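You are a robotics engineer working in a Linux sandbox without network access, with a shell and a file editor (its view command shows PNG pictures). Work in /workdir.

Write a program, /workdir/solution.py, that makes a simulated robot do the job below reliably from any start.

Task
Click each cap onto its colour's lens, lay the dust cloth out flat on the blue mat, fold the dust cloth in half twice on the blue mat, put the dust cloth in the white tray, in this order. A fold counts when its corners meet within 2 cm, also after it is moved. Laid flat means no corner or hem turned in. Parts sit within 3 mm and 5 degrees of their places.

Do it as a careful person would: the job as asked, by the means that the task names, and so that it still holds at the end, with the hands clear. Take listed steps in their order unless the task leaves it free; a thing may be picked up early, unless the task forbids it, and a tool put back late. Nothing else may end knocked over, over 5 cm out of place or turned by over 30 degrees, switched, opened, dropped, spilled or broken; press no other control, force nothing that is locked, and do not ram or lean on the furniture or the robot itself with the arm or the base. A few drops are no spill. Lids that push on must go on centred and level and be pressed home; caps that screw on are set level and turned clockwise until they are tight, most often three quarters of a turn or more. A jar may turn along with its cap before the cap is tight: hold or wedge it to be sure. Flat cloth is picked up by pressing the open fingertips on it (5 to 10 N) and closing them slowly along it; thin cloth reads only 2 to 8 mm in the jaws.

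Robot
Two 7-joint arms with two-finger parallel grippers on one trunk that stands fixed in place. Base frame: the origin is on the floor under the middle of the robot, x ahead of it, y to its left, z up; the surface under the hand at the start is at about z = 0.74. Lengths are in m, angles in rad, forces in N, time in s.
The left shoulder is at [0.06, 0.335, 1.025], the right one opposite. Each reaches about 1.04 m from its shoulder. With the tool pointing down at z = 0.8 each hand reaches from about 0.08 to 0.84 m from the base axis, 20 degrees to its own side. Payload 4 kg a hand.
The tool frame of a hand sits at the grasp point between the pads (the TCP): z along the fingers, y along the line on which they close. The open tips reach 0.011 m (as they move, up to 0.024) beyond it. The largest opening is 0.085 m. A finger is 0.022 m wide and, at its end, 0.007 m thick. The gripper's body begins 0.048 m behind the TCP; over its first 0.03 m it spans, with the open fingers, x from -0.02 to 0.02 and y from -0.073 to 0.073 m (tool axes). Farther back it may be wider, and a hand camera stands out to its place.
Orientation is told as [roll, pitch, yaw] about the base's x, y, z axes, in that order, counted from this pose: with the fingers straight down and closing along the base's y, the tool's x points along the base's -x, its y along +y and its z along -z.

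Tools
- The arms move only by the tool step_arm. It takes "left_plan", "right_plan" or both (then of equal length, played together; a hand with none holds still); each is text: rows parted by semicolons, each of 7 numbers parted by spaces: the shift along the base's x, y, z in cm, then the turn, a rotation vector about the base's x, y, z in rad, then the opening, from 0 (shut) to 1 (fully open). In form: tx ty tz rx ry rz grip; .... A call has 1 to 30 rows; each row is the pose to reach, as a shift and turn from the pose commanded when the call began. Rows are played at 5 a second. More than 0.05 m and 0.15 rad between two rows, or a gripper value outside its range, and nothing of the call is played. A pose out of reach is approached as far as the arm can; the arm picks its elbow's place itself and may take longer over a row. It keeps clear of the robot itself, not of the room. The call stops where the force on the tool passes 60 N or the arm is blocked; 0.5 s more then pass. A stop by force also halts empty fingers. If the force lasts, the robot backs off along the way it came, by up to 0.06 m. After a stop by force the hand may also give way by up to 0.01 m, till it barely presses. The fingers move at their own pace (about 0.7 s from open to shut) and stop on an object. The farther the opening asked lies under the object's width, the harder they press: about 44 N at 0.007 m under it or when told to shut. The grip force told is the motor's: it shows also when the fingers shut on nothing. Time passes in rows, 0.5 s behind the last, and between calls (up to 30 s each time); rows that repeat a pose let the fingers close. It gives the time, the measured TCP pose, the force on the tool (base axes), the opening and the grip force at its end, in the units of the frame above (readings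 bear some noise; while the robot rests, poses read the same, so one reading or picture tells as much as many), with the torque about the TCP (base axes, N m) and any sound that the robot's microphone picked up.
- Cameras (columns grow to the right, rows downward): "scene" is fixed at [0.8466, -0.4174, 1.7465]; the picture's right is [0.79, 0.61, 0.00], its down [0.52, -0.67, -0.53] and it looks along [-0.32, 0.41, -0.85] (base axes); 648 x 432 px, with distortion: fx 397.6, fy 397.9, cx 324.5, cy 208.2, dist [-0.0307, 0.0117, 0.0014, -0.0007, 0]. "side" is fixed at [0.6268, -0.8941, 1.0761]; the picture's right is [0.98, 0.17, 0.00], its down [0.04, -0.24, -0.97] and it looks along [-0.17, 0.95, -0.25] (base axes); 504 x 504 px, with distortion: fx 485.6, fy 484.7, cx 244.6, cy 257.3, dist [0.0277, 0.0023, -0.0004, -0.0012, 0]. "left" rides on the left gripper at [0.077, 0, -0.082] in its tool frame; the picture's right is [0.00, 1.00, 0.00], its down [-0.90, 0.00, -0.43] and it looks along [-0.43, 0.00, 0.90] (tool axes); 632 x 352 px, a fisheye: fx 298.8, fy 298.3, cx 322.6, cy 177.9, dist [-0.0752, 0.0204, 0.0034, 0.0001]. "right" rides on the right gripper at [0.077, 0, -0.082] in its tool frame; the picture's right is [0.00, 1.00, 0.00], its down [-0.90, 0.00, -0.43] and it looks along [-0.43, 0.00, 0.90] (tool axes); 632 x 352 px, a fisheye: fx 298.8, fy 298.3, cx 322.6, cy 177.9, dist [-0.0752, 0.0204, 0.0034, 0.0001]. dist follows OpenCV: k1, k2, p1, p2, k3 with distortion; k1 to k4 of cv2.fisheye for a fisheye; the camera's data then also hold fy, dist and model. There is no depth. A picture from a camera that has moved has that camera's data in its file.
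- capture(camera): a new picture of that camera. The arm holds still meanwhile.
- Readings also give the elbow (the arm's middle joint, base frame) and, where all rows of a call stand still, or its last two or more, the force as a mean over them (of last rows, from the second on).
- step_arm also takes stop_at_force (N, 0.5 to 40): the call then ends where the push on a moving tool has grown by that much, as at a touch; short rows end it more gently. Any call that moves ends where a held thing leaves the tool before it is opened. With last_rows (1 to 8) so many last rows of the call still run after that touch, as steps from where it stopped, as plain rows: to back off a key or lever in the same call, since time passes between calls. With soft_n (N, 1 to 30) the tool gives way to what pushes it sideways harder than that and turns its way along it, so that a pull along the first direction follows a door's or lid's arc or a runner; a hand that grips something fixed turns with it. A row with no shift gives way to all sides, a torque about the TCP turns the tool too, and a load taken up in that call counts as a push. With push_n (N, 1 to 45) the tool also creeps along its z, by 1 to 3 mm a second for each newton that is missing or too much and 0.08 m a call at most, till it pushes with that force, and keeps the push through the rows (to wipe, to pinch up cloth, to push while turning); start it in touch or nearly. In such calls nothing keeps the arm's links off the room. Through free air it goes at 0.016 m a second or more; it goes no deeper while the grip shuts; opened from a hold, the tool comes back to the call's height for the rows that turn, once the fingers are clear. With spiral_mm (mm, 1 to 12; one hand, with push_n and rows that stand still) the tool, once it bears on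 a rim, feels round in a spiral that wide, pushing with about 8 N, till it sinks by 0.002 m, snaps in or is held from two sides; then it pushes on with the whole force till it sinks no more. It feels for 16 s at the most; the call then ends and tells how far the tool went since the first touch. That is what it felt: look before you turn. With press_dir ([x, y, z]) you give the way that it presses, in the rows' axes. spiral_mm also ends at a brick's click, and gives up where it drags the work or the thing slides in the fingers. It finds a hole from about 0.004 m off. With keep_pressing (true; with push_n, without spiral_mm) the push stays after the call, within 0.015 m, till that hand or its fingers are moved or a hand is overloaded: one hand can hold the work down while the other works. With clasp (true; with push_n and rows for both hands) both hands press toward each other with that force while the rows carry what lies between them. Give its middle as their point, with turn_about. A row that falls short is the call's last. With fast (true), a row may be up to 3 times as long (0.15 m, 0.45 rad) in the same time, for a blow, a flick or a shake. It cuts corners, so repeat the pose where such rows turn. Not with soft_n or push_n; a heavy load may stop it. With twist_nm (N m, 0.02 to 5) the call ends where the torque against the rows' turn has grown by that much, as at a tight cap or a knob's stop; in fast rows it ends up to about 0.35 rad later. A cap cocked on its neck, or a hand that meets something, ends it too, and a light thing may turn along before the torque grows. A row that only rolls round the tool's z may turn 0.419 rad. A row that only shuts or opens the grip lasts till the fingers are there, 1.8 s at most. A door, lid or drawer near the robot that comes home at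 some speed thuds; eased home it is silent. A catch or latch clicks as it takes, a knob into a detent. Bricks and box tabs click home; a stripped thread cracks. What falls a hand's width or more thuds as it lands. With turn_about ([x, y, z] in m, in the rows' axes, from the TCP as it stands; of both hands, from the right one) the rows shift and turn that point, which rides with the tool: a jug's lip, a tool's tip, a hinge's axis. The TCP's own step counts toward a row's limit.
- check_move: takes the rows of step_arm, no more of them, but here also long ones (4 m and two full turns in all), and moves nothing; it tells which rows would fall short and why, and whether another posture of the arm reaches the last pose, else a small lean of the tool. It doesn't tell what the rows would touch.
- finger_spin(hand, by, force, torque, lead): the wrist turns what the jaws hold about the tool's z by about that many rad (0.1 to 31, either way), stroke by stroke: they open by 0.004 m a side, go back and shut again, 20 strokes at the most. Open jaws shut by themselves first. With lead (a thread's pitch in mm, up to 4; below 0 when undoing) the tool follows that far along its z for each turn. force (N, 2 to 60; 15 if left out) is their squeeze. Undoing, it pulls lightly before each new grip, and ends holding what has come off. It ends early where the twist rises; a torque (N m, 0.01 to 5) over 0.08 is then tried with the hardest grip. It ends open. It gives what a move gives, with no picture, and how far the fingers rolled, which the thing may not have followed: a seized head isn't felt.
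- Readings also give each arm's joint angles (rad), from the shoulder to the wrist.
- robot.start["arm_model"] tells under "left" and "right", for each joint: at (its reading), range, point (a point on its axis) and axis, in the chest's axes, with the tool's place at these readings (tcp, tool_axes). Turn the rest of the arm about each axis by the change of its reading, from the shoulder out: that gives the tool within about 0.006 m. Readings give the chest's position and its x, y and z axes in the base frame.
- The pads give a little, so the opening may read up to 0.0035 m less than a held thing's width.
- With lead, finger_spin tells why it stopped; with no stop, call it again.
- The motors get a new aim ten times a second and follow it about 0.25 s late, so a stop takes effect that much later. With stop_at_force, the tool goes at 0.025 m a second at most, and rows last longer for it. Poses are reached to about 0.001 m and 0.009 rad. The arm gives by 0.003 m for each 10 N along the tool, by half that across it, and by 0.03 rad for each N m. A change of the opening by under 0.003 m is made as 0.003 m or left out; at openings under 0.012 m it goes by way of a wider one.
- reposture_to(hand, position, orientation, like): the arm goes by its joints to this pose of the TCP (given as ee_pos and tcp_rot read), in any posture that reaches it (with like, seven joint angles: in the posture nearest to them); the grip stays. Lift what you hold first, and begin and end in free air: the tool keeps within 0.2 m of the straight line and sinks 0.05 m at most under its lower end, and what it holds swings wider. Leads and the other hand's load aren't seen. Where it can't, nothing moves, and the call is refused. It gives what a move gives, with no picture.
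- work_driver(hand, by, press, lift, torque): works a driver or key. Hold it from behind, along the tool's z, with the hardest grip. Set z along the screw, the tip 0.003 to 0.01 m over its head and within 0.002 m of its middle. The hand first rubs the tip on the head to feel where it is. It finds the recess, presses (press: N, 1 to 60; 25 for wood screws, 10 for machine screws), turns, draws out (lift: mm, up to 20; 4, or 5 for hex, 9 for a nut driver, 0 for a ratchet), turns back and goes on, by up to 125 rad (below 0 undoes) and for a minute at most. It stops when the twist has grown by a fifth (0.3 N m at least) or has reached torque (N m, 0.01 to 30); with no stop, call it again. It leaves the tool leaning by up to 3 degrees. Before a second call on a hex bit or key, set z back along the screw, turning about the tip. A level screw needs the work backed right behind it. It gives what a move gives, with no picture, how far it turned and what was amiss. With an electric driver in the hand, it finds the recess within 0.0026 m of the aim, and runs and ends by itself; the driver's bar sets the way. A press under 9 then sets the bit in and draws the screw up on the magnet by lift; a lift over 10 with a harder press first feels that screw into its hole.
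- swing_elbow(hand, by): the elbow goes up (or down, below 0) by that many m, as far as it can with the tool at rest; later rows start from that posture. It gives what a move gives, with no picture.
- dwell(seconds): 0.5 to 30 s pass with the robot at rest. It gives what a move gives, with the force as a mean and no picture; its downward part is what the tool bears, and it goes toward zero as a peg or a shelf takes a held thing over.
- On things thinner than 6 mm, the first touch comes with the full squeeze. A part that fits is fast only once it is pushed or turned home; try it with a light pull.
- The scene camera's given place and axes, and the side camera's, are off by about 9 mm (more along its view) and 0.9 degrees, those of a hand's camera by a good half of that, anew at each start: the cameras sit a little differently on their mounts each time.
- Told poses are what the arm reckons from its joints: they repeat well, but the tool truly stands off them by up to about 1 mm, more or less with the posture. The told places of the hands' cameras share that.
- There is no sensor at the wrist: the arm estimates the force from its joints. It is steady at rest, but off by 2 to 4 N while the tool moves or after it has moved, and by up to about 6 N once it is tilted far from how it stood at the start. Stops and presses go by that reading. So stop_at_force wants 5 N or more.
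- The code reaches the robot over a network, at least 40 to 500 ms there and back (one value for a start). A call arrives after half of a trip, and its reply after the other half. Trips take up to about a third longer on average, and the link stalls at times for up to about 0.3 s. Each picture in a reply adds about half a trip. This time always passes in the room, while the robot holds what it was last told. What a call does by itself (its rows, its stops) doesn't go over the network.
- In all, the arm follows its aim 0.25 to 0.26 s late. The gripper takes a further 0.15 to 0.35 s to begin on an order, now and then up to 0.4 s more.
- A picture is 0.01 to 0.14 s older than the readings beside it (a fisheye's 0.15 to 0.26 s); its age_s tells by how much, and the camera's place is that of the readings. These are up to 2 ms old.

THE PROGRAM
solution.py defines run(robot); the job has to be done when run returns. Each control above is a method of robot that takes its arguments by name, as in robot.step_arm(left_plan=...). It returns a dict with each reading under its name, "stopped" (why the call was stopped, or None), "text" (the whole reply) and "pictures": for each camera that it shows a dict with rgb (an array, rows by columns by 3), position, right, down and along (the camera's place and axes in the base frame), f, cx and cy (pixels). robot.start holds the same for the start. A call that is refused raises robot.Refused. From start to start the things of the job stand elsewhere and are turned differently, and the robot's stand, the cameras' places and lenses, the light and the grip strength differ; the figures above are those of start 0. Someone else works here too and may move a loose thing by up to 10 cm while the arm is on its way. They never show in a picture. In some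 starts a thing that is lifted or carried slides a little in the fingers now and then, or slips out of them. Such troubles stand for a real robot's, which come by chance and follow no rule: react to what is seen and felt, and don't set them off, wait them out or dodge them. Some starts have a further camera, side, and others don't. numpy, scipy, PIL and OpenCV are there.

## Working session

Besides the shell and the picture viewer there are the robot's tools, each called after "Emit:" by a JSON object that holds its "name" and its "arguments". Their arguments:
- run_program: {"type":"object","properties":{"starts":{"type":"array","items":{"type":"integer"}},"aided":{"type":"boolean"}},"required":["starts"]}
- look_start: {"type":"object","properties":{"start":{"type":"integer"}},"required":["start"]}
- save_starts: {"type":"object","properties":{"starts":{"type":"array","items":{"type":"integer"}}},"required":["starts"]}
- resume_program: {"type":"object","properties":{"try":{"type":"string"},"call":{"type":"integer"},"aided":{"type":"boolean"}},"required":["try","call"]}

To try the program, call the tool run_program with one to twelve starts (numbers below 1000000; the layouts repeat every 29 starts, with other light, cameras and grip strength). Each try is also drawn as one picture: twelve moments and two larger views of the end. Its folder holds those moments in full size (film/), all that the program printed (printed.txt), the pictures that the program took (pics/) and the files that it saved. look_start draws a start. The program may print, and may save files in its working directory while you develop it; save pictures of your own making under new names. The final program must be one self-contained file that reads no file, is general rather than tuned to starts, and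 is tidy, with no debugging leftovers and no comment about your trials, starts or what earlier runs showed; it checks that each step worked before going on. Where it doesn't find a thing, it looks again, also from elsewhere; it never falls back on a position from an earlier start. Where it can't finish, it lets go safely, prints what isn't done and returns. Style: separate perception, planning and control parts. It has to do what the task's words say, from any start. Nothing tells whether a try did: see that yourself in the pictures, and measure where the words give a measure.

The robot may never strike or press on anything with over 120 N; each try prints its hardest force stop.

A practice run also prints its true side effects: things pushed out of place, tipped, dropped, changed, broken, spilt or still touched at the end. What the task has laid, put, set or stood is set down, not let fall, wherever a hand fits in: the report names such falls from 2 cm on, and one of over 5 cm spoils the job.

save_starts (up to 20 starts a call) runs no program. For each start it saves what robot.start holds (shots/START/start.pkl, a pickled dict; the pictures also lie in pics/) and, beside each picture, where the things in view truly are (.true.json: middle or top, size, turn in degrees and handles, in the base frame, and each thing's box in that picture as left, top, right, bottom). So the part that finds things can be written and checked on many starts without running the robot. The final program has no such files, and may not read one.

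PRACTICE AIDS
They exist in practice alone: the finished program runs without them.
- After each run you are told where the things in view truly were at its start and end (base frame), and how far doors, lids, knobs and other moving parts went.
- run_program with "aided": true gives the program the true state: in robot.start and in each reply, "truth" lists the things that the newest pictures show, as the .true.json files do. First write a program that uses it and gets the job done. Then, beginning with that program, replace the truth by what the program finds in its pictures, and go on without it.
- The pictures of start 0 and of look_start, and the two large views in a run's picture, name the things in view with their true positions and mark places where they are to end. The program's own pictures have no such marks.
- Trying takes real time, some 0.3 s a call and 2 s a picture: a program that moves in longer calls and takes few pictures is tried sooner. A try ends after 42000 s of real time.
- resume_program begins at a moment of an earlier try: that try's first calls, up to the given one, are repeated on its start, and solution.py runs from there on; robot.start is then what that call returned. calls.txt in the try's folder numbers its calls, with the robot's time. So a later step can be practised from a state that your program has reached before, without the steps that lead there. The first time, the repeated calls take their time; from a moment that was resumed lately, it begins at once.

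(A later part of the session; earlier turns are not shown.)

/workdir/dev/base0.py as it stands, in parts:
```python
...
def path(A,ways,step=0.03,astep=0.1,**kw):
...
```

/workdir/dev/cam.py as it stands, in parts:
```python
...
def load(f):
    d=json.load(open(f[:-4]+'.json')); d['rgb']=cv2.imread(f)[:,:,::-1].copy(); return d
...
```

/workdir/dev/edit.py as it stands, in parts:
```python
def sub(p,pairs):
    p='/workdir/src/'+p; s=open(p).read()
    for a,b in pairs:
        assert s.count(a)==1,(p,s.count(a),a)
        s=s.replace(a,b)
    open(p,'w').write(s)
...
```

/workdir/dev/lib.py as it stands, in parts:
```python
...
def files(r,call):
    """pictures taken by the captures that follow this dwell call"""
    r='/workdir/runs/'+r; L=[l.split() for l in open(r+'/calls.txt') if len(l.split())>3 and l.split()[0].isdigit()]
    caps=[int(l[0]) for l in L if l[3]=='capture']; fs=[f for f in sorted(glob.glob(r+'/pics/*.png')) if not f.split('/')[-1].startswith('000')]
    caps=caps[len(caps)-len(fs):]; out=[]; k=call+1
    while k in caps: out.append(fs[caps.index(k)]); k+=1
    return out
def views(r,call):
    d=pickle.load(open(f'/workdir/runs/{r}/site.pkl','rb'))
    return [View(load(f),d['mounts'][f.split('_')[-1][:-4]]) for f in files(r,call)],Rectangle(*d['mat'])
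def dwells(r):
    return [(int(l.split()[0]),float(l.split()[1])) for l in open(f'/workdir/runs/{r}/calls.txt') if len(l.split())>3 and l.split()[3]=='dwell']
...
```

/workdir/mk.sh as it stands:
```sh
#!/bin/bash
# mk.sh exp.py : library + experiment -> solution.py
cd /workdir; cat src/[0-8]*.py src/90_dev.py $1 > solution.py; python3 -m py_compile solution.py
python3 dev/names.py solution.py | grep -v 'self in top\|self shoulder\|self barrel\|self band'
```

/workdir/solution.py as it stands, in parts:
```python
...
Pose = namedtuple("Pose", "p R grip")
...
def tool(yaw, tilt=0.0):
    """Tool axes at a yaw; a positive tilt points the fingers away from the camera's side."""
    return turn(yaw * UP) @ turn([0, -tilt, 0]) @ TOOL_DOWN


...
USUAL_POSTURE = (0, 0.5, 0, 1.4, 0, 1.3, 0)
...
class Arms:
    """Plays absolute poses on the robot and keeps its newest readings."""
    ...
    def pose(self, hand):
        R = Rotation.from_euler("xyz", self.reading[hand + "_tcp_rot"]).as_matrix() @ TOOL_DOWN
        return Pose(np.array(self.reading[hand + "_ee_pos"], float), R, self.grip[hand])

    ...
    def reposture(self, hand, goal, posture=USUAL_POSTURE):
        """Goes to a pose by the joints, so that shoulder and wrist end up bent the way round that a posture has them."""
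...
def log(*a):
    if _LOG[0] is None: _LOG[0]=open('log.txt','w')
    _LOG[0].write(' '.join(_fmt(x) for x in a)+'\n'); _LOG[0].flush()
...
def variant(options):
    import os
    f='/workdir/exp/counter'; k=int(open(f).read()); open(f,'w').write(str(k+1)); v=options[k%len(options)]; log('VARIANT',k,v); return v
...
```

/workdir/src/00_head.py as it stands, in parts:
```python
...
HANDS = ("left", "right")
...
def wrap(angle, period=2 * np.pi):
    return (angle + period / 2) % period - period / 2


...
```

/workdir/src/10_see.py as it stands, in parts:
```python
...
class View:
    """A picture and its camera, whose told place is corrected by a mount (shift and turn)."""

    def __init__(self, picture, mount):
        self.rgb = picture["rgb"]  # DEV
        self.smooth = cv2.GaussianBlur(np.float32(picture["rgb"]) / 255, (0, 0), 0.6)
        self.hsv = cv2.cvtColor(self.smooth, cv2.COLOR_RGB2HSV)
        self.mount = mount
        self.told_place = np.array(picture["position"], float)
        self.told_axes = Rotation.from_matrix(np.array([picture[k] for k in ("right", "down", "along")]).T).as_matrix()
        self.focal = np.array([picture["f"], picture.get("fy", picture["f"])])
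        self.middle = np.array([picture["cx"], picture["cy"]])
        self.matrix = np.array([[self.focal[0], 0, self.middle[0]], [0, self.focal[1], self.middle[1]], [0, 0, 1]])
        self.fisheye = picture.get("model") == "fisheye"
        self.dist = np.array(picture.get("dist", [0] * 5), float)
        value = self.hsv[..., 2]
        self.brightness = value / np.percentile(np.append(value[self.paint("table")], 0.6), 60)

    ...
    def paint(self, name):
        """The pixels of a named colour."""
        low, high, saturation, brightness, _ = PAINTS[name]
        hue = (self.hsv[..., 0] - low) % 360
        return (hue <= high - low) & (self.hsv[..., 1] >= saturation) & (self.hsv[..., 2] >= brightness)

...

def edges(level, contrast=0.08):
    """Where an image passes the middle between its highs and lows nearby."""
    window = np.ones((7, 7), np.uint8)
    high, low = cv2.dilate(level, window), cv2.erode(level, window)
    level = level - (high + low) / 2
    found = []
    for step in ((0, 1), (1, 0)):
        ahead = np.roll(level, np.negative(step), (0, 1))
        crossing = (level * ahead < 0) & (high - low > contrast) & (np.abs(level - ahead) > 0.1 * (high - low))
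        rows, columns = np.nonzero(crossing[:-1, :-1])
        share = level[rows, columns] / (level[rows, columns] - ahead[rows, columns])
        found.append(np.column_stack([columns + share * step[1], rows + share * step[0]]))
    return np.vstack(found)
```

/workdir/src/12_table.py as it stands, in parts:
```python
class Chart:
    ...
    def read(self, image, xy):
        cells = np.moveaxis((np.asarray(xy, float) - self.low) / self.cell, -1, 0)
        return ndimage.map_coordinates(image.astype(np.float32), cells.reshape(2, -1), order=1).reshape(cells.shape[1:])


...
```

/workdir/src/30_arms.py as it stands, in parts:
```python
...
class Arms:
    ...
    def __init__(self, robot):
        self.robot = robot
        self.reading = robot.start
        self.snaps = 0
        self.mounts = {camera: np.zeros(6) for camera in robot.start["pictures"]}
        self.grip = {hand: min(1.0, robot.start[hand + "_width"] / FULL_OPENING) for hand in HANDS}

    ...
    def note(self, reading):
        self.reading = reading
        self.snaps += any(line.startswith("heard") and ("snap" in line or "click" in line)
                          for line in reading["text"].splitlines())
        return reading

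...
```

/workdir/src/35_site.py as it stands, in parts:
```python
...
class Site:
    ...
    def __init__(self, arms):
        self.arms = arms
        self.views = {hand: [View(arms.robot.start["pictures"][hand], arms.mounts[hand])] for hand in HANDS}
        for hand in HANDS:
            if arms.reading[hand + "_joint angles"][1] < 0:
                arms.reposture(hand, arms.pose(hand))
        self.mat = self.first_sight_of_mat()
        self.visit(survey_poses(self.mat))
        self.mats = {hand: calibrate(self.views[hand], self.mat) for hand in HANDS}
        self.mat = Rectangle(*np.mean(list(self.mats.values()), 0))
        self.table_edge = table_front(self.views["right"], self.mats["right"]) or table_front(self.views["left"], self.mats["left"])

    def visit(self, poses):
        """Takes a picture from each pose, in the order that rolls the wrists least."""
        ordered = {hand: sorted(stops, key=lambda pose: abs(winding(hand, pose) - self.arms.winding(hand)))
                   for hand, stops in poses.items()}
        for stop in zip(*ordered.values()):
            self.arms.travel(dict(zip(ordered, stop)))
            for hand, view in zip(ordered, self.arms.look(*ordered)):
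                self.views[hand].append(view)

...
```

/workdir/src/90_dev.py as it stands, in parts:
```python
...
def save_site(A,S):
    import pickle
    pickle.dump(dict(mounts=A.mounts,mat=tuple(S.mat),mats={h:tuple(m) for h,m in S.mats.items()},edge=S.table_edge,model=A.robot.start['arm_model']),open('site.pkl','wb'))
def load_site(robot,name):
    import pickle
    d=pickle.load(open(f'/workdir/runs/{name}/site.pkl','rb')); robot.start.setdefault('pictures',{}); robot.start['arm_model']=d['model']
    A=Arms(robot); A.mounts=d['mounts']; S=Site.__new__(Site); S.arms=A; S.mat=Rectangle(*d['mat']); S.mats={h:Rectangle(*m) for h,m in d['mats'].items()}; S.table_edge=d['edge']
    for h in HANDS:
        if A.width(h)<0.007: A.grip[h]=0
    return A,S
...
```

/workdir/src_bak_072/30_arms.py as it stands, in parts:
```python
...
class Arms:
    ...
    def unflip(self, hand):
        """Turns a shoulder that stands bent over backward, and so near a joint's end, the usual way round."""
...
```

```bash
cd /workdir; python3 - <<'P'
import pickle,glob
for s in (9,38,67,96,125,154,183,25):
    d=pickle.load(open(f'shots/{s}/start.pkl','rb'))
    for h in ('left','right'):
        print(s,h,d[h+'_joint angles'],d[h+'_ee_pos'],d[h+'_elbow'])
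P
grep -h "straighten" runs/*_start25/log.txt | head; ls -d runs/*_start25; cat dev/ik.py | head -40
```

```text
9 left [0.709, 0.368, -0.126, 1.471, 0.045, 1.304, 2.304] [0.3759, 0.0061, 1.0256] [0.1781, 0.236, 1.4181]
9 right [-0.068, 0.546, 0.745, 1.215, -0.36, 1.51, -2.382] [0.5132, -0.5632, 1.0516] [0.2811, -0.3519, 1.382]
38 left [0.454, 0.494, -0.283, 1.381, 0.138, 1.286, 2.4] [0.4583, 0.0391, 0.9998] [0.24, 0.2479, 1.3961]
38 right [0.347, 0.539, 0.895, 1.319, -0.414, 1.473, -2.627] [0.545, -0.4111, 1.0407] [0.2701, -0.2622, 1.3831]
67 left [0.766, 0.375, -0.065, 1.435, 0.024, 1.33, 2.311] [0.3763, -0.0033, 1.0326] [0.1749, 0.2271, 1.4161]
67 right [-0.047, 0.531, 0.689, 1.374, -0.335, 1.356, -2.403] [0.5063, -0.5488, 1.0072] [0.2762, -0.347, 1.3861]
96 left [0.38, 0.421, -0.354, 1.155, 0.141, 1.587, 2.438] [0.4552, 0.0635, 1.1064] [0.2199, 0.2721, 1.4101]
96 right [0.328, 0.353, 0.967, 1.365, -0.288, 1.571, -2.532] [0.4664, -0.4642, 1.1066] [0.2049, -0.2888, 1.418]
125 left [0.428, 0.332, -0.445, 1.499, 0.143, 1.342, 2.26] [0.3738, 0.0385, 1.0443] [0.1851, 0.2798, 1.4239]
125 right [0.63, 0.405, 1.019, 1.679, -0.36, 1.26, -2.677] [0.4727, -0.3646, 1.0022] [0.203, -0.2361, 1.41]
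154 left [0.401, 0.667, -0.367, 0.752, 0.227, 1.751, 2.489] [0.5413, 0.0407, 1.1051] [0.3, 0.234, 1.357]
154 right [2.035, -0.648, 1.34, 1.628, 0.63, 1.662, 2.456] [0.4195, -0.346, 1.0871] [0.18, -0.548, 1.3639]
183 left [0.733, 0.326, -0.054, 1.457, 0.019, 1.358, 2.36] [0.3762, 0.022, 1.0478] [0.1631, 0.244, 1.424]
183 right [0.417, 0.36, 0.871, 1.618, -0.286, 1.299, -2.642] [0.4711, -0.4133, 1.0206] [0.2029, -0.2751, 1.417]
25 left [0.674, 0.319, -0.122, 1.464, 0.038, 1.36, 2.344] [0.3755, 0.027, 1.0494] [0.166, 0.2519, 1.425]
25 right [2.014, -0.628, 1.325, 1.593, 0.613, 1.693, 2.482] [0.4172, -0.3494, 1.1025] [0.1731, -0.5441, 1.3691]
runs/047_start25
runs/048_start25
runs/049_start25
import pickle,numpy as np,sys
from scipy.spatial.transform import Rotation as Rot
exec(open('/workdir/src/00_head.py').read()); exec(open('/workdir/src/20_kin.py').read())
S=pickle.load(open('/workdir/shots/0/start.pkl','rb'))
CH=np.array([0,0,1.025])
def fk(h,q):
    m=S['arm_model'][h]; R=np.eye(3); t=np.zeros(3); pts=[];axs=[]
    for i in range(7):
        p=np.array(m['point'][i]); a=np.array(m['axis'][i]); a=a/np.linalg.norm(a)
        pts.append(R@p+t+CH); axs.append(R@a)
        r=turn(a*(q[i]-m['at'][i])); t=t+R@(p-r@p); R=R@r
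    return R@np.array(m['tcp'])+t+CH, R@np.array(m['tool_axes']).T, np.array(pts), np.array(axs)
def sols(h,p,R,n=72):
    """all elbow angles -> joint solutions (SRS closed form via reference)"""
    m=S['arm_model'][h]; P=np.array(m['point']); Ax=np.array(m['axis']); at=np.array(m['at']); rg=np.array(m['range'])
    Sh=P[1]; l1=np.linalg.norm(P[3]-P[1]); l2=np.linalg.norm(P[5]-P[3])
    W=p-WRIST_BACK*R[:,2]-CH; d=np.linalg.norm(W-Sh); e=(W-Sh)/d
    if d>l1+l2 or d<l1-l2: return []
    a=(l1*l1-l2*l2+d*d)/(2*d); r=np.sqrt(max(l1*l1-a*a,0)); b1=unit(UP-e*e[2]); b2=np.cross(e,b1); out=[]
    for ps in np.linspace(-np.pi,np.pi,n,endpoint=False):
        E=Sh+a*e+r*(np.cos(ps)*b1+np.sin(ps)*b2); ua=unit(E-Sh); fa=unit(W-E); z=R[:,2]
        q2=np.arccos(ua[2]); q4=np.arccos(ua@fa); q6=np.arccos(np.clip(fa@z,-1,1))
        side=unit(-fa-z*(-fa@z))   # toward elbow, across the tool
        ang=np.arctan2(side@R[:,1],side@R[:,0])  # 0: camera toward elbow (limit)
        out.append((ps,E+CH,q2,q4,q6,ang))
    return out
if __name__=='__main__':
    for h in HANDS:
        m=S['arm_model'][h]; p,R,pts,_=fk(h,m['at']); print(h,p.round(3),R.round(2).tolist(),m['at'][6])
        s=min(sols(h,p,R,720),key=lambda s:np.linalg.norm(s[1]-pts[3])); print(np.round(s[2:],3),np.pi-abs(s[5]))
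    for th in (20,35,45,60):
      for y in (0.0,0.08,0.17):
        for t in (1.4,1.2):
            R=turn(np.radians(th)*UP)@leaned(tool(np.pi/2),0,t); p=np.array([0.40,y,0.72])+0.015*np.array([np.sin(np.radians(th)),-np.cos(np.radians(th)),0])
            ok=[s for s in sols('right',p,R) if s[2]<2.15 and s[3]<2.5 and s[4]<2.0]
            print(th,y,t,'W',(p-WRIST_BACK*R[:,2]).round(2),' '.join('%d:%d/%d'%(np.degrees(s[0]),np.degrees(s[4]),np.degrees(s[5])) for s in ok[::3]))
```

```bash
cd /workdir; grep -h -i "straighten\|posture" runs/04[789]_start25/printed.txt | head; head -3 runs/049_start25/calls.txt; grep -n "reposture" runs/049_start25/solution.py; grep -n -A14 "def straighten" runs/049_start25/solution.py
```

```text
1 8.6 s reposture_to
2 10.5 s step_arm
3 11.7 s dwell
1139:            self.note(self.robot.reposture_to(hand=hand, position=self.reading[hand + "_ee_pos"],
```

```bash
cd /workdir; sed -n 1132,1146p runs/049_start25/solution.py; cat > exp/p1.py <<'P'
def run(robot):
    A=Arms(robot); h='right'; log('start',str(A.reading[h+'_joint angles']))
    p=A.pose(h)
    k=variant([0,1,2,3])
    goal,like=[(p,(-0.5,0.5,-1.1,1.5,0.4,1.4,2.5)),(p._replace(R=tool(-np.pi/2)),USUAL_POSTURE),(p._replace(R=tool(np.pi)),USUAL_POSTURE),(Pose(np.array([0.5,-0.35,1.05]),tool(-np.pi/2),1),USUAL_POSTURE)][k]
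    A.reposture(h,goal,like); log(A.reading['text'][:600])
    if A.reading[h+'_joint angles'][1]<0:
        A.reposture(h,goal,like); log(A.reading['text'][:600])
P
echo 0 > exp/counter; ./mk.sh exp/p1.py
```

```text
                   for hand, goal in goals.items()}, **options)

    def unflip(self, hand):
        """Turns a shoulder that stands bent over backward, and so near a joint's end, the usual way round."""
        joints = np.array(self.reading[hand + "_joint angles"])
        if joints[1] < 0:
            joints[:3] = wrap(joints[0] + np.pi), -joints[1], wrap(joints[2] + np.pi)
            self.note(self.robot.reposture_to(hand=hand, position=self.reading[hand + "_ee_pos"],
                                              orientation=self.reading[hand + "_tcp_rot"], like=joints.tolist()))
            log("unflip", self.reading["time_s"], str(self.reading[hand + "_joint angles"]))  # DEV

    def look(self, *cameras):
        """Pictures taken once the arms have come to rest."""
        self.note(self.robot.dwell(seconds=0.5))
        return [View(self.robot.capture(camera=camera)["pictures"][camera], self.mounts[camera]) for camera in cameras]
```

Emit:
{"name": "run_program", "arguments": {"starts": [154,154,154,154], "aided": true}}

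```text
start 154: the program ran to its end; ended at 8 s after 1 calls; force stops 0; side effects: none; picture: runs/164_start154/film.png
truly, at the start (base frame, m): purple lens cap middle [0.485, -0.581, 0.746], turned -110.0 degrees; red lens cap middle [0.679, -0.479, 0.746], turned 103.0 degrees; yellow lens cap middle [0.658, -0.418, 0.746], turned -49.0 degrees; green lens cap middle [0.75, -0.443, 0.746], turned 30.0 degrees; blue lens cap middle [0.543, -0.479, 0.746], turned -11.0 degrees; dust cloth middle [0.638, -0.034, 0.751], its own corners [[0.515, -0.236, 0.743], [0.662, -0.167, 0.743], [0.77, 0.16, 0.762], [0.636, 0.094, 0.743]], 39% lying open; blue mat top [0.675, -0.06, 0.742], turned -90.0 degrees; white tray top [0.581, 0.329, 0.744], turned -91.0 degrees
truly, at the end (base frame, m): purple lens cap middle [0.485, -0.581, 0.746], turned -110.0 degrees; red lens cap middle [0.679, -0.479, 0.746], turned 103.0 degrees; yellow lens cap middle [0.658, -0.418, 0.746], turned -49.0 degrees; green lens cap middle [0.75, -0.443, 0.746], turned 30.0 degrees; blue lens cap middle [0.543, -0.479, 0.746], turned -11.0 degrees; dust cloth middle [0.638, -0.034, 0.751], its own corners [[0.515, -0.236, 0.743], [0.662, -0.167, 0.743], [0.77, 0.16, 0.762], [0.636, 0.094, 0.743]], 39% lying open; blue mat top [0.675, -0.06, 0.742], turned -90.0 degrees; white tray top [0.581, 0.329, 0.744], turned -91.0 degrees
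```

```bash
cd /workdir; cat runs/164_start154/log.txt | cut -c1-200 | head -8; ls -d runs/16[2-4]* | tr '\n' ' '
```

```text
start [2.035, -0.648, 1.34, 1.628, 0.63, 1.662, 2.456]
VARIANT 0 0
straighten 8.4000 [-1.014, 0.358, -1.335, 1.574, 0.349, 1.487, 2.805]
time_s: 8.4
left_ee_pos: [0.5413, 0.0407, 1.1051]
left_tcp_rot: [0.0, 0.0, -0.002]
left_force: [0.4, 0.8, -0.3]
left_ft_torque: [-0.15, -0.02, 0.12]
runs/162_start104 runs/162_start111 runs/162_start122 runs/162_start137 runs/162_start143 runs/162_start154 runs/162_start41 runs/162_start48 runs/162_start61 runs/162_start72 runs/162_start89 runs/162_start95 runs/164_start154 
```

Emit:
{"name": "save_starts", "arguments": {"starts": [200,201,202,203,204,205,206,207,208,209,210,211,212,213,214,215,216,217,218,219]}}

```text
shots/200: start.pkl, pics/000_scene.true.json, pics/000_right.true.json, pics/000_left.true.json, pics/000_side.true.json
shots/201: start.pkl, pics/000_scene.true.json, pics/000_right.true.json, pics/000_left.true.json, pics/000_side.true.json
shots/202: start.pkl, pics/000_scene.true.json, pics/000_right.true.json, pics/000_left.true.json, pics/000_side.true.json
shots/203: start.pkl, pics/000_scene.true.json, pics/000_right.true.json, pics/000_left.true.json, pics/000_side.true.json
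shots/204: start.pkl, pics/000_scene.true.json, pics/000_right.true.json, pics/000_left.true.json, pics/000_side.true.json
shots/205: start.pkl, pics/000_scene.true.json, pics/000_right.true.json, pics/000_left.true.json, pics/000_side.true.json
shots/206: start.pkl, pics/000_scene.true.json, pics/000_right.true.json, pics/000_left.true.json, pics/000_side.true.json
shots/207: start.pkl, pics/000_scene.true.json, pics/000_right.true.json, pics/000_left.true.json, pics/000_side.true.json
shots/208: start.pkl, pics/000_scene.true.json, pics/000_right.true.json, pics/000_left.true.json, pics/000_side.true.json
shots/209: start.pkl, pics/000_scene.true.json, pics/000_right.true.json, pics/000_left.true.json, pics/000_side.true.json
shots/210: start.pkl, pics/000_scene.true.json, pics/000_right.true.json, pics/000_left.true.json, pics/000_side.true.json
shots/211: start.pkl, pics/000_scene.true.json, pics/000_right.true.json, pics/000_left.true.json, pics/000_side.true.json
shots/212: start.pkl, pics/000_scene.true.json, pics/000_right.true.json, pics/000_left.true.json, pics/000_side.true.json
shots/213: start.pkl, pics/000_scene.true.json, pics/000_right.true.json, pics/000_left.true.json, pics/000_side.true.json
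shots/214: start.pkl, pics/000_scene.true.json, pics/000_right.true.json, pics/000_left.true.json, pics/000_side.true.json
shots/215: start.pkl, pics/000_scene.true.json, pics/000_right.true.json, pics/000_left.true.json, pics/000_side.true.json
shots/216: start.pkl, pics/000_scene.true.json, pics/000_right.true.json, pics/000_left.true.json, pics/000_side.true.json
shots/217: start.pkl, pics/000_scene.true.json, pics/000_right.true.json, pics/000_left.true.json, pics/000_side.true.json
shots/218: start.pkl, pics/000_scene.true.json, pics/000_right.true.json, pics/000_left.true.json, pics/000_side.true.json
shots/219: start.pkl, pics/000_scene.true.json, pics/000_right.true.json, pics/000_left.true.json, pics/000_side.true.json
```

```bash
cd /workdir; python3 - <<'P'
import pickle,glob,numpy as np
J={h:[] for h in ('left','right')}
for f in sorted(glob.glob('shots/*/start.pkl'),key=lambda f:int(f.split('/')[1])):
    d=pickle.load(open(f,'rb'))
    for h in J:
        j=d[h+'_joint angles']; J[h].append(j)
        if j[1]<0.25 or abs(j[0])>1.2 or j[5]<0.9 or abs(j[4])>0.9: print(f.split('/')[1],h,j,d[h+'_ee_pos'],d[h+'_tcp_rot'])
for h in J: print(h,len(J[h]),np.min(J[h],0),np.max(J[h],0))
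P
sed -n '1,/^green/p' runs/162_start95/log.txt | cut -c1-200; cd dev; python3 - <<'P'
from lib import *
print(dwells('162_start95')[:4])
P
```

```text
25 right [2.014, -0.628, 1.325, 1.593, 0.613, 1.693, 2.482] [0.4172, -0.3494, 1.1025] [0.002, -0.003, -0.004]
36 right [0.105, 0.227, 0.712, 1.494, -0.147, 1.473, -2.534] [0.4196, -0.5007, 1.0938] [-0.002, -0.001, -0.002]
154 right [2.035, -0.648, 1.34, 1.628, 0.63, 1.662, 2.456] [0.4195, -0.346, 1.0871] [0.0, 0.0, -0.002]
202 right [0.351, 0.246, 0.874, 1.588, -0.19, 1.396, -2.599] [0.4319, -0.4545, 1.0665] [0.0, 0.0, 0.0]
204 right [2.122, -0.627, 1.408, 1.58, 0.621, 1.656, 2.452] [0.4347, -0.3273, 1.091] [0.0, -0.001, 0.0]
209 right [0.175, 0.159, 0.721, 1.552, -0.106, 1.471, -2.592] [0.4007, -0.4821, 1.0979] [0.002, 0.0, 0.0]
210 right [1.981, -0.644, 1.306, 1.641, 0.623, 1.672, 2.477] [0.4108, -0.3559, 1.0913] [0.0, -0.002, 0.002]
216 right [1.997, -0.637, 1.33, 1.644, 0.62, 1.653, 2.477] [0.4146, -0.3522, 1.087] [0.0, -0.002, -0.002]
217 right [0.059, 0.227, 0.654, 1.45, -0.138, 1.51, -2.552] [0.423, -0.4999, 1.1042] [0.0, 0.0, 0.0]
left 65 [-0.208  0.279 -0.85   0.541 -0.059  1.227  2.162] [0.916 0.901 0.145 1.567 0.426 1.765 2.566]
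right 65 [-0.967 -0.648 -1.518  1.215 -0.56   1.26  -2.684] [2.122 0.675 1.412 1.684 0.675 1.693 2.608]
purple ([692 -309] 0.0140) yaw 1.3 merit 8
 grasp [692 -309 740] [691 -309 740] 2489 0.88
 carry yaw 1.3 merit 9 slid [0.5 -0.0 0.0] 2583 0.67 0.0279
 push depth 0.0090 -2.0000 ( [-0.0008, -0.0004, -0.0016]) : it sank and bears again, or is held from tw
 seat 1 home ([0.7 1.7] bright 0.98 closed 0.92 0.92 0.87) ([503 -220 776] 0)
red ([477 -403] 0.0152) yaw -2.1 merit 7
 grasp [477 -403 740] [477 -402 740] 2630 0.92
 carry yaw -2.4 merit 9 slid [1.5 -0.2 0.0] 3020 0.71 0.0316
 push depth 0.0076 0.9000 (h: [0.0009, 0.0001, -0.0001]) : it sank and bears again, or is held from tw
  STEP t=94.4 stopped in row 1 (right hand): the force on the tool changed by as much as was asked; the commanded pose now l  r [0.5554, -0.2191, 0.8133] F[-0.8, -1.6, -0.3] w0.0000
 press 1 [-14.9 -7.2 44] [0.5 -0.2 23]
 seat 1 home ([-0.1 -0.2] bright 0.90 closed 0.93 0.93 0.98) ([555 -220 782] 0)
yellow ([510 -293] 0.0182) yaw -1.3 merit 3
 grasp [510 -293 740] [510 -292 740] 2921 0.96
 carry yaw -2.4 merit 8 slid [-1.2 0.5 0.0] 3881 0.75 0.0360
 push depth 0.0087 0.1000 (h: [0.0008, 0.0004, -0.0005]) : it sank and bears again, or is held from tw
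  STEP t=138.9 stopped in row 1 (right hand): the force on the tool changed by as much as was asked; the commanded pose now l  r [0.6108, -0.2187, 0.8212] F[-0.1, -2.0, -1.0] w0.0000
 press 1 [-15.9 -6.6 44] [-0.1 -0.4 22]
 seat 1 home ([0.5 0.3] bright 1.10 closed 0.94 0.97 0.97) ([611 -220 790] 0)
green ([669 -220] 0.0225) yaw -2.7 merit -17
[(2, 4.1), (6, 9.4), (10, 14.8), (14, 20.4)]
```

```bash
cd /workdir; cat src/14_caps.py; python3 - <<P
import cv2,numpy as np,glob
fs=sorted(glob.glob('runs/162_start95/pics/*right.png'))[1:5]
ims=[cv2.imread(f) for f in fs]
cv2.imwrite('v/a.png',np.vstack([np.hstack(ims[:2]),np.hstack(ims[2:])]))
P
```

```text
# ---------------------------------------------------------------------------
# Perception: caps and lenses
# ---------------------------------------------------------------------------

CAP_HEIGHT = 0.012
EDGE_SHADE = 0.001
Cap = namedtuple("Cap", "xy radius")


def off_cylinder(view, rays, xy, radius, bottom, top):
    """How far rays pass outside an upright cylinder; below 0 where they hit it."""
    first, last = view.on_level(rays, top), view.on_level(rays, bottom)
    way = last - first
    share = (((xy - first) * way).sum(1) / np.maximum((way * way).sum(1), 1e-12)).clip(0, 1)
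    return np.linalg.norm(first + share[:, None] * way - xy, axis=1) - radius


def fit_cap(view, pixels, middle, radius, play):
    """The cap at a known level whose outline some edge pixels follow, and how much of it they cover."""
    rays = view.bearings(pixels)

    def errors(guess):
        return off_cylinder(view, rays, guess[:2], guess[2], middle[2], middle[2] + CAP_HEIGHT)

    found = fit(errors, [*middle[:2], radius], [0.01, 0.01, play], narrowing(0.008, 0.0008, 8))
    on_outline = view.on_level(rays[np.abs(errors(found)) < 0.001], middle[2] + CAP_HEIGHT / 2) - found[:2]
    sectors = np.bincount((np.arctan2(*on_outline.T) % (2 * np.pi) * 12 / np.pi).astype(int), minlength=24)
    return Cap(found[:2], found[2] + EDGE_SHADE), np.mean(sectors >= 2)


def find_caps(view, colour, lenses):
    """The round, cap-sized things of a colour that lie on the table, the roundest first."""
    found = []
    pixels = view.edges(colour)
    for patch in patches(view.paint(colour), 60):
        patch = ndimage.binary_fill_holes(patch)
        rim = pixels[within(grown(patch, 3) & ~grown(patch, -3), pixels)]
        if len(rim) < 30:
            continue
        rays = view.bearings(rim)
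        outline = view.on_level(rays, TABLE_Z + CAP_HEIGHT)
        on_lens = any(np.mean(np.minimum(*lens.off_parts(view, rays)) < 0.004) > 0.5 for lens in lenses)
        if on_lens or not 0.02 < np.ptp(outline, axis=0).max() < 0.075:
            continue
        cap, covered = fit_cap(view, rim, point(outline.mean(0), TABLE_Z), 0.018, 0.01)
        if 0.012 < cap.radius < 0.025 and covered > 0.7:
            found.append((-covered, len(found), cap))
    return [cap for _, _, cap in sorted(found)]


def cap_near(view, colour, middle, radius):
    """Where a cap is that should have the middle of its underside near a point, or None."""
    def near(pixels, margin):
        rays = view.bearings(pixels)
        return pixels[off_cylinder(view, rays, middle[:2], radius, middle[2], middle[2] + CAP_HEIGHT) < margin]

    painted = near(np.argwhere(view.paint(colour))[:, ::-1], 0) if view.paint(colour).any() else []
    rim = near(view.edges(colour), 0.01)
    if len(painted) < 200 or len(rim) < 60:
        return None
    cap, covered = fit_cap(view, rim, middle, radius - EDGE_SHADE, 0.0003)
    DEBUG["held"] = "%d %.2f" % (len(painted), covered)  # DEV
    return point(cap.xy, middle[2]) if covered > 0.35 else None


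def clutter(views, chart):
    """Where none of the views shows bare table."""
    bare = np.zeros(chart.xy.shape[:2], bool)
    for view in views:
        seen = chart.draw(view, view.smooth, TABLE_Z)
        tint = seen / np.maximum(seen.sum(2, keepdims=True), 1e-6)
        likely = chart.draw(view, view.paint("table"), TABLE_Z) > 0.99
        if likely.sum() > 500:
            bare |= likely & (np.linalg.norm(tint - np.median(tint[likely], axis=0), axis=2) < 0.035)
    return grown(grown(~bare, -1), 1)


class Lens(namedtuple("Lens", "x y shoulder band barrel band_height barrel_height")):
    """A coloured band, whose top is the shoulder, with the narrower dark barrel standing on it."""

    @property
    def xy(self):
        return np.array([self.x, self.y])

    @property
    def top(self):
        return self.shoulder + self.barrel_height

    def off_parts(self, view, rays):
        return (off_cylinder(view, rays, self.xy, self.band, self.shoulder - self.band_height, self.shoulder),
                off_cylinder(view, rays, self.xy, self.barrel, self.shoulder, self.top))


def rough_lens(views, colour, chart, allowed):
    """The ring of a colour, dark within and bare without, on which the views agree best."""
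    masks = [np.dstack([view.paint(colour), (view.brightness < 0.7) & ~view.paint("table"), view.paint("table")])
             for view in views]
    offset = np.hypot(*np.mgrid[-16:17, -16:17]) * chart.cell
    best = (0.03, None)
    for z in np.arange(TABLE_Z + 0.02, TABLE_Z + 0.07, 0.005):
        coloured, dark, bare = cv2.split(np.mean([chart.draw(view, mask, z) for view, mask in zip(views, masks)], 0))
        for radius in (0.012, 0.014, 0.016, 0.018, 0.02, 0.022):
            ring, disc, beyond = (np.float32(part) / part.sum() for part in (
                np.abs(offset - radius) < 0.002, offset < radius - 0.003, np.abs(offset - radius - 0.006) < 0.002))
            score = (cv2.filter2D(coloured, -1, ring) * cv2.filter2D(dark, -1, disc) ** 2
                     * cv2.filter2D(bare, -1, beyond) * allowed)
            if score.max() > best[0]:
                xy = chart.place(np.unravel_index(score.argmax(), score.shape))
                best = (score.max(), Lens(*xy, z, radius + 0.002, radius - 0.002, 0.006, 0.01))
    DEBUG.setdefault("ring", []).append(best[0])  # DEV
    return best[1]


def fit_lens(views, colour, lens, spread):
    """The lens whose band and barrel match the edges of its colour."""
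    for inward, loose in ((0.004, 0.004), (0.001, 0.0015)):
        borders = []
        for view in views:
            pixels = view.edges(colour)
            rays = view.bearings(pixels[within(grown(view.paint(colour), 2), pixels)])
            band, barrel = lens.off_parts(view, rays)
            borders.append(rays[(band < inward + 0.002) & (barrel > -inward)])

        def errors(guess):
            band, barrel = np.hstack([Lens(*guess).off_parts(view, rays) for view, rays in zip(views, borders)])
            return np.where(np.abs(band) < np.abs(barrel), band, barrel)

        lens = Lens(*fit(errors, lens, spread, narrowing(loose, 0.001, 8)))
    DEBUG["lens"] = (np.median(np.abs(errors(lens))), len(errors(lens)))  # DEV
    return lens


def find_lenses(views, chart, mat):
    """The lenses by colour. Blue comes last, as the glass of every lens is bluish."""
    found = {}
    allowed = mat.outside(chart.xy) > 0.015
    for colour in CAP_COLOURS:
        lens = rough_lens(views, colour, chart, allowed)
        if lens:
            found[colour] = fit_lens(views, colour, lens, [0.004, 0.004, 0.008, 0.003, 0.003, 0.001, 0.001])
            allowed &= np.linalg.norm(chart.xy - lens.xy, axis=2) > 0.035
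    return found


def agreed_cap(views, colour, lenses):
    """The cap that most of the views show at one place; of equals, the one seen last."""
    sightings = [cap for view in views[::-1] for cap in find_caps(view, colour, lenses)]
    if not sightings:
        return None
    alike = max(([other for other in sightings if np.linalg.norm(other.xy - cap.xy) < 0.008] for cap in sightings), key=len)
    return Cap(np.median([cap.xy for cap in alike], 0), np.median([cap.radius for cap in alike]))


def cap_seat(view, colour, lens):
    """Whether a lens, seen from near by and aslant, is "bare" or has its cap "proud" or "home"."""
    top = cap_near(view, colour, point(lens.xy, lens.shoulder), lens.band)
    facing = azimuth(view.frame()[0][:2] - lens.xy)

    def flank(angle):
        heights = lens.shoulder + np.arange(-0.002, 0.009, 0.0005)
        side = lens.xy + lens.band * heading(facing + angle)
        values = ndimage.uniform_filter1d(within(view.brightness, view.project([point(side, z) for z in heights])), 3)
        return values.min() / values.max()

    lid = view.project([point(lens.xy + 0.5 * lens.band * heading(k), lens.top + 0.003) for k in range(6)])
    bright, closed = np.median(within(view.brightness, lid)), [flank(angle) for angle in (-0.8, 0, 0.8)]
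    DEBUG["seat"] = (top is not None and top[:2] - lens.xy, "bright %.2f closed %.2f %.2f %.2f" % (bright, *closed))  # DEV
    if top is None or max(closed) < 0.5 and bright < 0.6:
        return "bare"
    return "home" if min(closed) > 0.5 else "proud"
```

View /workdir/v/a.png

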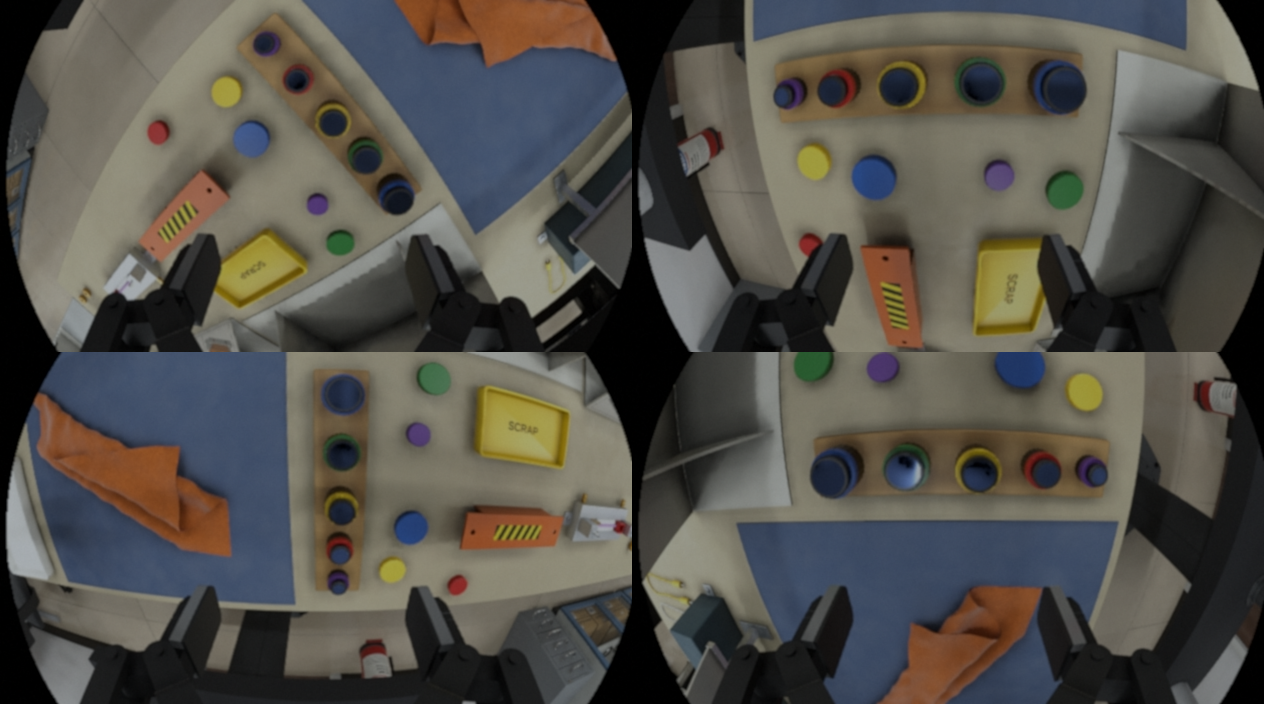

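```bash
cd /workdir; cat dev/cam.py | head -20; python3 - <<'P'
import sys; sys.path.insert(0,'dev')
from lib import *
out=[]
for f in sorted(glob.glob('shots/*/start.pkl'),key=lambda f:int(f.split('/')[1])):
    d=pickle.load(open(f,'rb'))
    for h in HANDS:
        v=View(d['pictures'][h],np.zeros(6)); V=v.hsv[...,2]; t=v.paint('table'); m=v.paint('mat')&(v.hsv[...,1]>0.25)
        warm=((v.hsv[...,0]>26)&(v.hsv[...,0]<100)&(v.hsv[...,1]<0.4))
        out.append((np.percentile(V[t],60),np.percentile(V,90),np.median(V[m]) if m.any() else 0,int(f.split('/')[1]),h))
out.sort()
print(len(out)); 
for o in out[:12]+out[12:-8:12]+out[-8:]: print('%.2f %.2f %.2f %d %s'%o,end=' | ')
P
```

```text
import numpy as np, cv2, json
def load(f):
    d=json.load(open(f[:-4]+'.json')); d['rgb']=cv2.imread(f)[:,:,::-1].copy(); return d
def ray(d,uv):
    K=np.array([[d['f'],0,d['cx']],[0,d['fy'],d['cy']],[0,0,1.]]); uv=np.array(uv,float).reshape(-1,1,2)
    if d['model']=='fisheye': n=cv2.fisheye.undistortPoints(uv,K,np.array(d['dist'],float))
    else: n=cv2.undistortPoints(uv,K,np.array(d['dist'],float))
    n=n.reshape(-1,2); v=n[:,:1]*np.array(d['right'])+n[:,1:]*np.array(d['down'])+np.array(d['along'])
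    return v/np.linalg.norm(v,axis=1,keepdims=True)
def tri(obs):
    A=np.zeros((3,3));b=np.zeros(3)
    for d,uv in obs:
        v=ray(d,uv)[0];P=np.eye(3)-np.outer(v,v);A+=P;b+=P@np.array(d['position'])
    return np.linalg.solve(A,b)
def onz(d,uv,z):
    v=ray(d,uv);p=np.array(d['position']);return p+v*((z-p[2])/v[:,2:])
def project(d,P):
    P=np.asarray(P,float); q=(P-np.array(d['position']))@np.array([d['right'],d['down'],d['along']]).T
    k=d['dist']
    if d['model']=='fisheye':
130
0.61 0.67 0.46 30 left | 0.64 0.69 0.48 39 right | 0.64 0.71 0.49 201 right | 0.65 0.71 0.50 200 right | 0.66 0.74 0.44 35 right | 0.66 0.73 0.52 200 left | 0.67 0.76 0.52 20 right | 0.67 0.77 0.50 202 right | 0.67 0.75 0.45 14 right | 0.67 0.76 0.56 183 right | 0.68 0.76 0.50 34 right | 0.68 0.80 0.63 216 left | 0.68 0.77 0.51 17 left | 0.70 0.81 0.50 206 right | 0.72 0.82 0.53 210 right | 0.74 0.82 0.57 32 left | 0.75 0.85 0.62 214 right | 0.77 0.84 0.56 38 right | 0.79 0.90 0.66 22 left | 0.81 0.92 0.58 19 left | 0.82 0.92 0.56 219 right | 0.87 0.96 0.48 25 left | 0.91 0.99 0.67 10 right | 0.91 1.00 0.73 16 right | 0.91 1.00 0.75 6 left | 0.92 0.90 0.61 35 left | 0.92 1.00 0.83 33 left | 0.97 1.00 0.77 219 left | 0.99 1.00 1.00 10 left | 1.00 1.00 0.82 209 left | 
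```

```bash
cd /workdir; python3 - <<'P'
import sys; sys.path.insert(0,'dev')
from edit import *
sub('10_see.py',[('''    """A picture and its camera, whose told place is corrected by a mount (shift and turn)."""

    def __init__(self, picture, mount):''','''    """A picture, brightened by a gain, and its camera, whose told place is corrected by a mount (shift and turn)."""

    def __init__(self, picture, mount, gain):'''),
('''np.float32(picture["rgb"]) / 255, (0, 0), 0.6)''','''np.minimum(np.float32(picture["rgb"]) * (gain / 255), 1), (0, 0), 0.6)'''),
('''def edges(level, contrast=0.08):''','''def gain_for(picture):
    """The factor that brings a dim camera's pictures of the workplace up to the usual brightness."""
    return max(1.0, 220 / float(np.percentile(picture["rgb"].max(2), 90)))


def edges(level, contrast=0.08):''')])
sub('30_arms.py',[('''        self.mounts = {camera: np.zeros(6) for camera in robot.start["pictures"]}
''','''        self.mounts = {hand: np.zeros(6) for hand in HANDS}
        self.gains = {hand: gain_for(robot.start["pictures"][hand]) for hand in HANDS}
'''),
('''    def look(self, *cameras):
        """Pictures taken once the arms have come to rest."""
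        self.note(self.robot.dwell(seconds=0.5))
        return [View(self.robot.capture(camera=camera)["pictures"][camera], self.mounts[camera]) for camera in cameras]
''','''    def unflip(self, hand):
        """Turns a shoulder that stands bent over backward, and so near a joint's end, the usual way round."""
        first, second, third, *others = self.reading[hand + "_joint angles"]
        if second < 0:
            self.reposture(hand, self.pose(hand), (wrap(first + np.pi), -second, wrap(third + np.pi), *others))

    def view(self, hand, reading):
        return View(reading["pictures"][hand], self.mounts[hand], self.gains[hand])

    def look(self, *hands):
        """Pictures taken once the arms have come to rest."""
        self.note(self.robot.dwell(seconds=0.5))
        return [self.view(hand, self.robot.capture(camera=hand)) for hand in hands]
''')])
sub('35_site.py',[('''[View(arms.robot.start["pictures"][hand], arms.mounts[hand])]''','''[arms.view(hand, arms.robot.start)]'''),
('''        for hand in HANDS:
            if arms.reading[hand + "_joint angles"][1] < 0:
                arms.reposture(hand, arms.pose(hand))
''',''),
('''        for stop in zip(*ordered.values()):
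''','''        for stop in zip(*ordered.values()):
            for hand in ordered:
                self.arms.unflip(hand)
''')])
sub('90_dev.py',[("pickle.dump(dict(mounts=A.mounts,","pickle.dump(dict(gains=A.gains,mounts=A.mounts,"),
("robot.start.setdefault('pictures',{}); ","robot.start['pictures']={h:dict(rgb=np.full((2,2,3),255)) for h in HANDS}; "),
("A.mounts=d['mounts'];","A.mounts=d['mounts']; A.gains=d.get('gains',A.gains);")])
s=open('dev/lib.py').read()
s=s.replace("return [View(load(f),d['mounts'][f.split('_')[-1][:-4]]) for f in files(r,call)]","return [View(load(f),d['mounts'][h:=f.split('_')[-1][:-4]],gain(r,h)) for f in files(r,call)]")
s+='''
def gain(r,h):
    try: return gain_for(load(f'/workdir/runs/{r}/pics/000_{h}.png'))
    except Exception: return 1.0
'''
open('dev/lib.py','w').write(s)
P
ls runs/162_start95/pics | head -8; sed -n 1,40p dev/t_lens.py
```

```text
000_left.json
000_left.png
000_right.json
000_right.png
000_scene.json
000_scene.png
000_side.json
000_side.png
from lib import *
import time
np.set_printoptions(precision=1,suppress=True,linewidth=200)
ALL={c:[] for c in CAP_COLOURS}
for D in sorted(glob.glob('runs/041_start*')):
    s=int(D.split('start')[1]); T=things(s); M={h:np.zeros(6) for h in HANDS}; t0=time.time()
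    V={h:[View(load(f),M[h]) for f in sorted(glob.glob(D+f'/pics/*{h}.png'))] for h in M}
    mat=rough_mat([V[h][0] for h in HANDS]); mt=T['blue mat']['top']; o='%2d'%s
    for h in HANDS:
        m=calibrate(V[h],mat); o+=' %s %s'%(h[0],(np.array(m)-[mt[0],mt[1],0,0.46,0.5])*1000)
    L=find_lenses(V['right'][1:],Chart((0.42,m.y-0.6),(0.85,m.y-0.22),0.002),m)
    E=[]
    for v in V['right'][1:]:
        for c in CAP_COLOURS:
            t=T[c+' lens cap']
            for cap in find_caps(v,c,L.values()): E.append([*(cap.xy-t['centre'][:2]),cap.radius-t['size'][0]/2])
    E=np.array(E)*1000; ok=np.abs(E).max(1)<8
    for c in L: ALL[c].append((np.array(L[c])-[E[ok,0].mean()/1000,mt[1]+E[ok,1].mean()/1000,0,0,0,0,0])*1000)
    print(o,'caps',ok.sum(),(~ok).sum(),E[ok].mean(0),E[ok].std(0)[:2],len(L),np.round(np.array(DEBUG.pop('ring'))*100),'%.0fs'%(time.time()-t0))
for c in ALL: print(c,np.median(ALL[c],0),np.std(ALL[c],0),np.abs(ALL[c]-np.median(ALL[c],0)).max(0))
```

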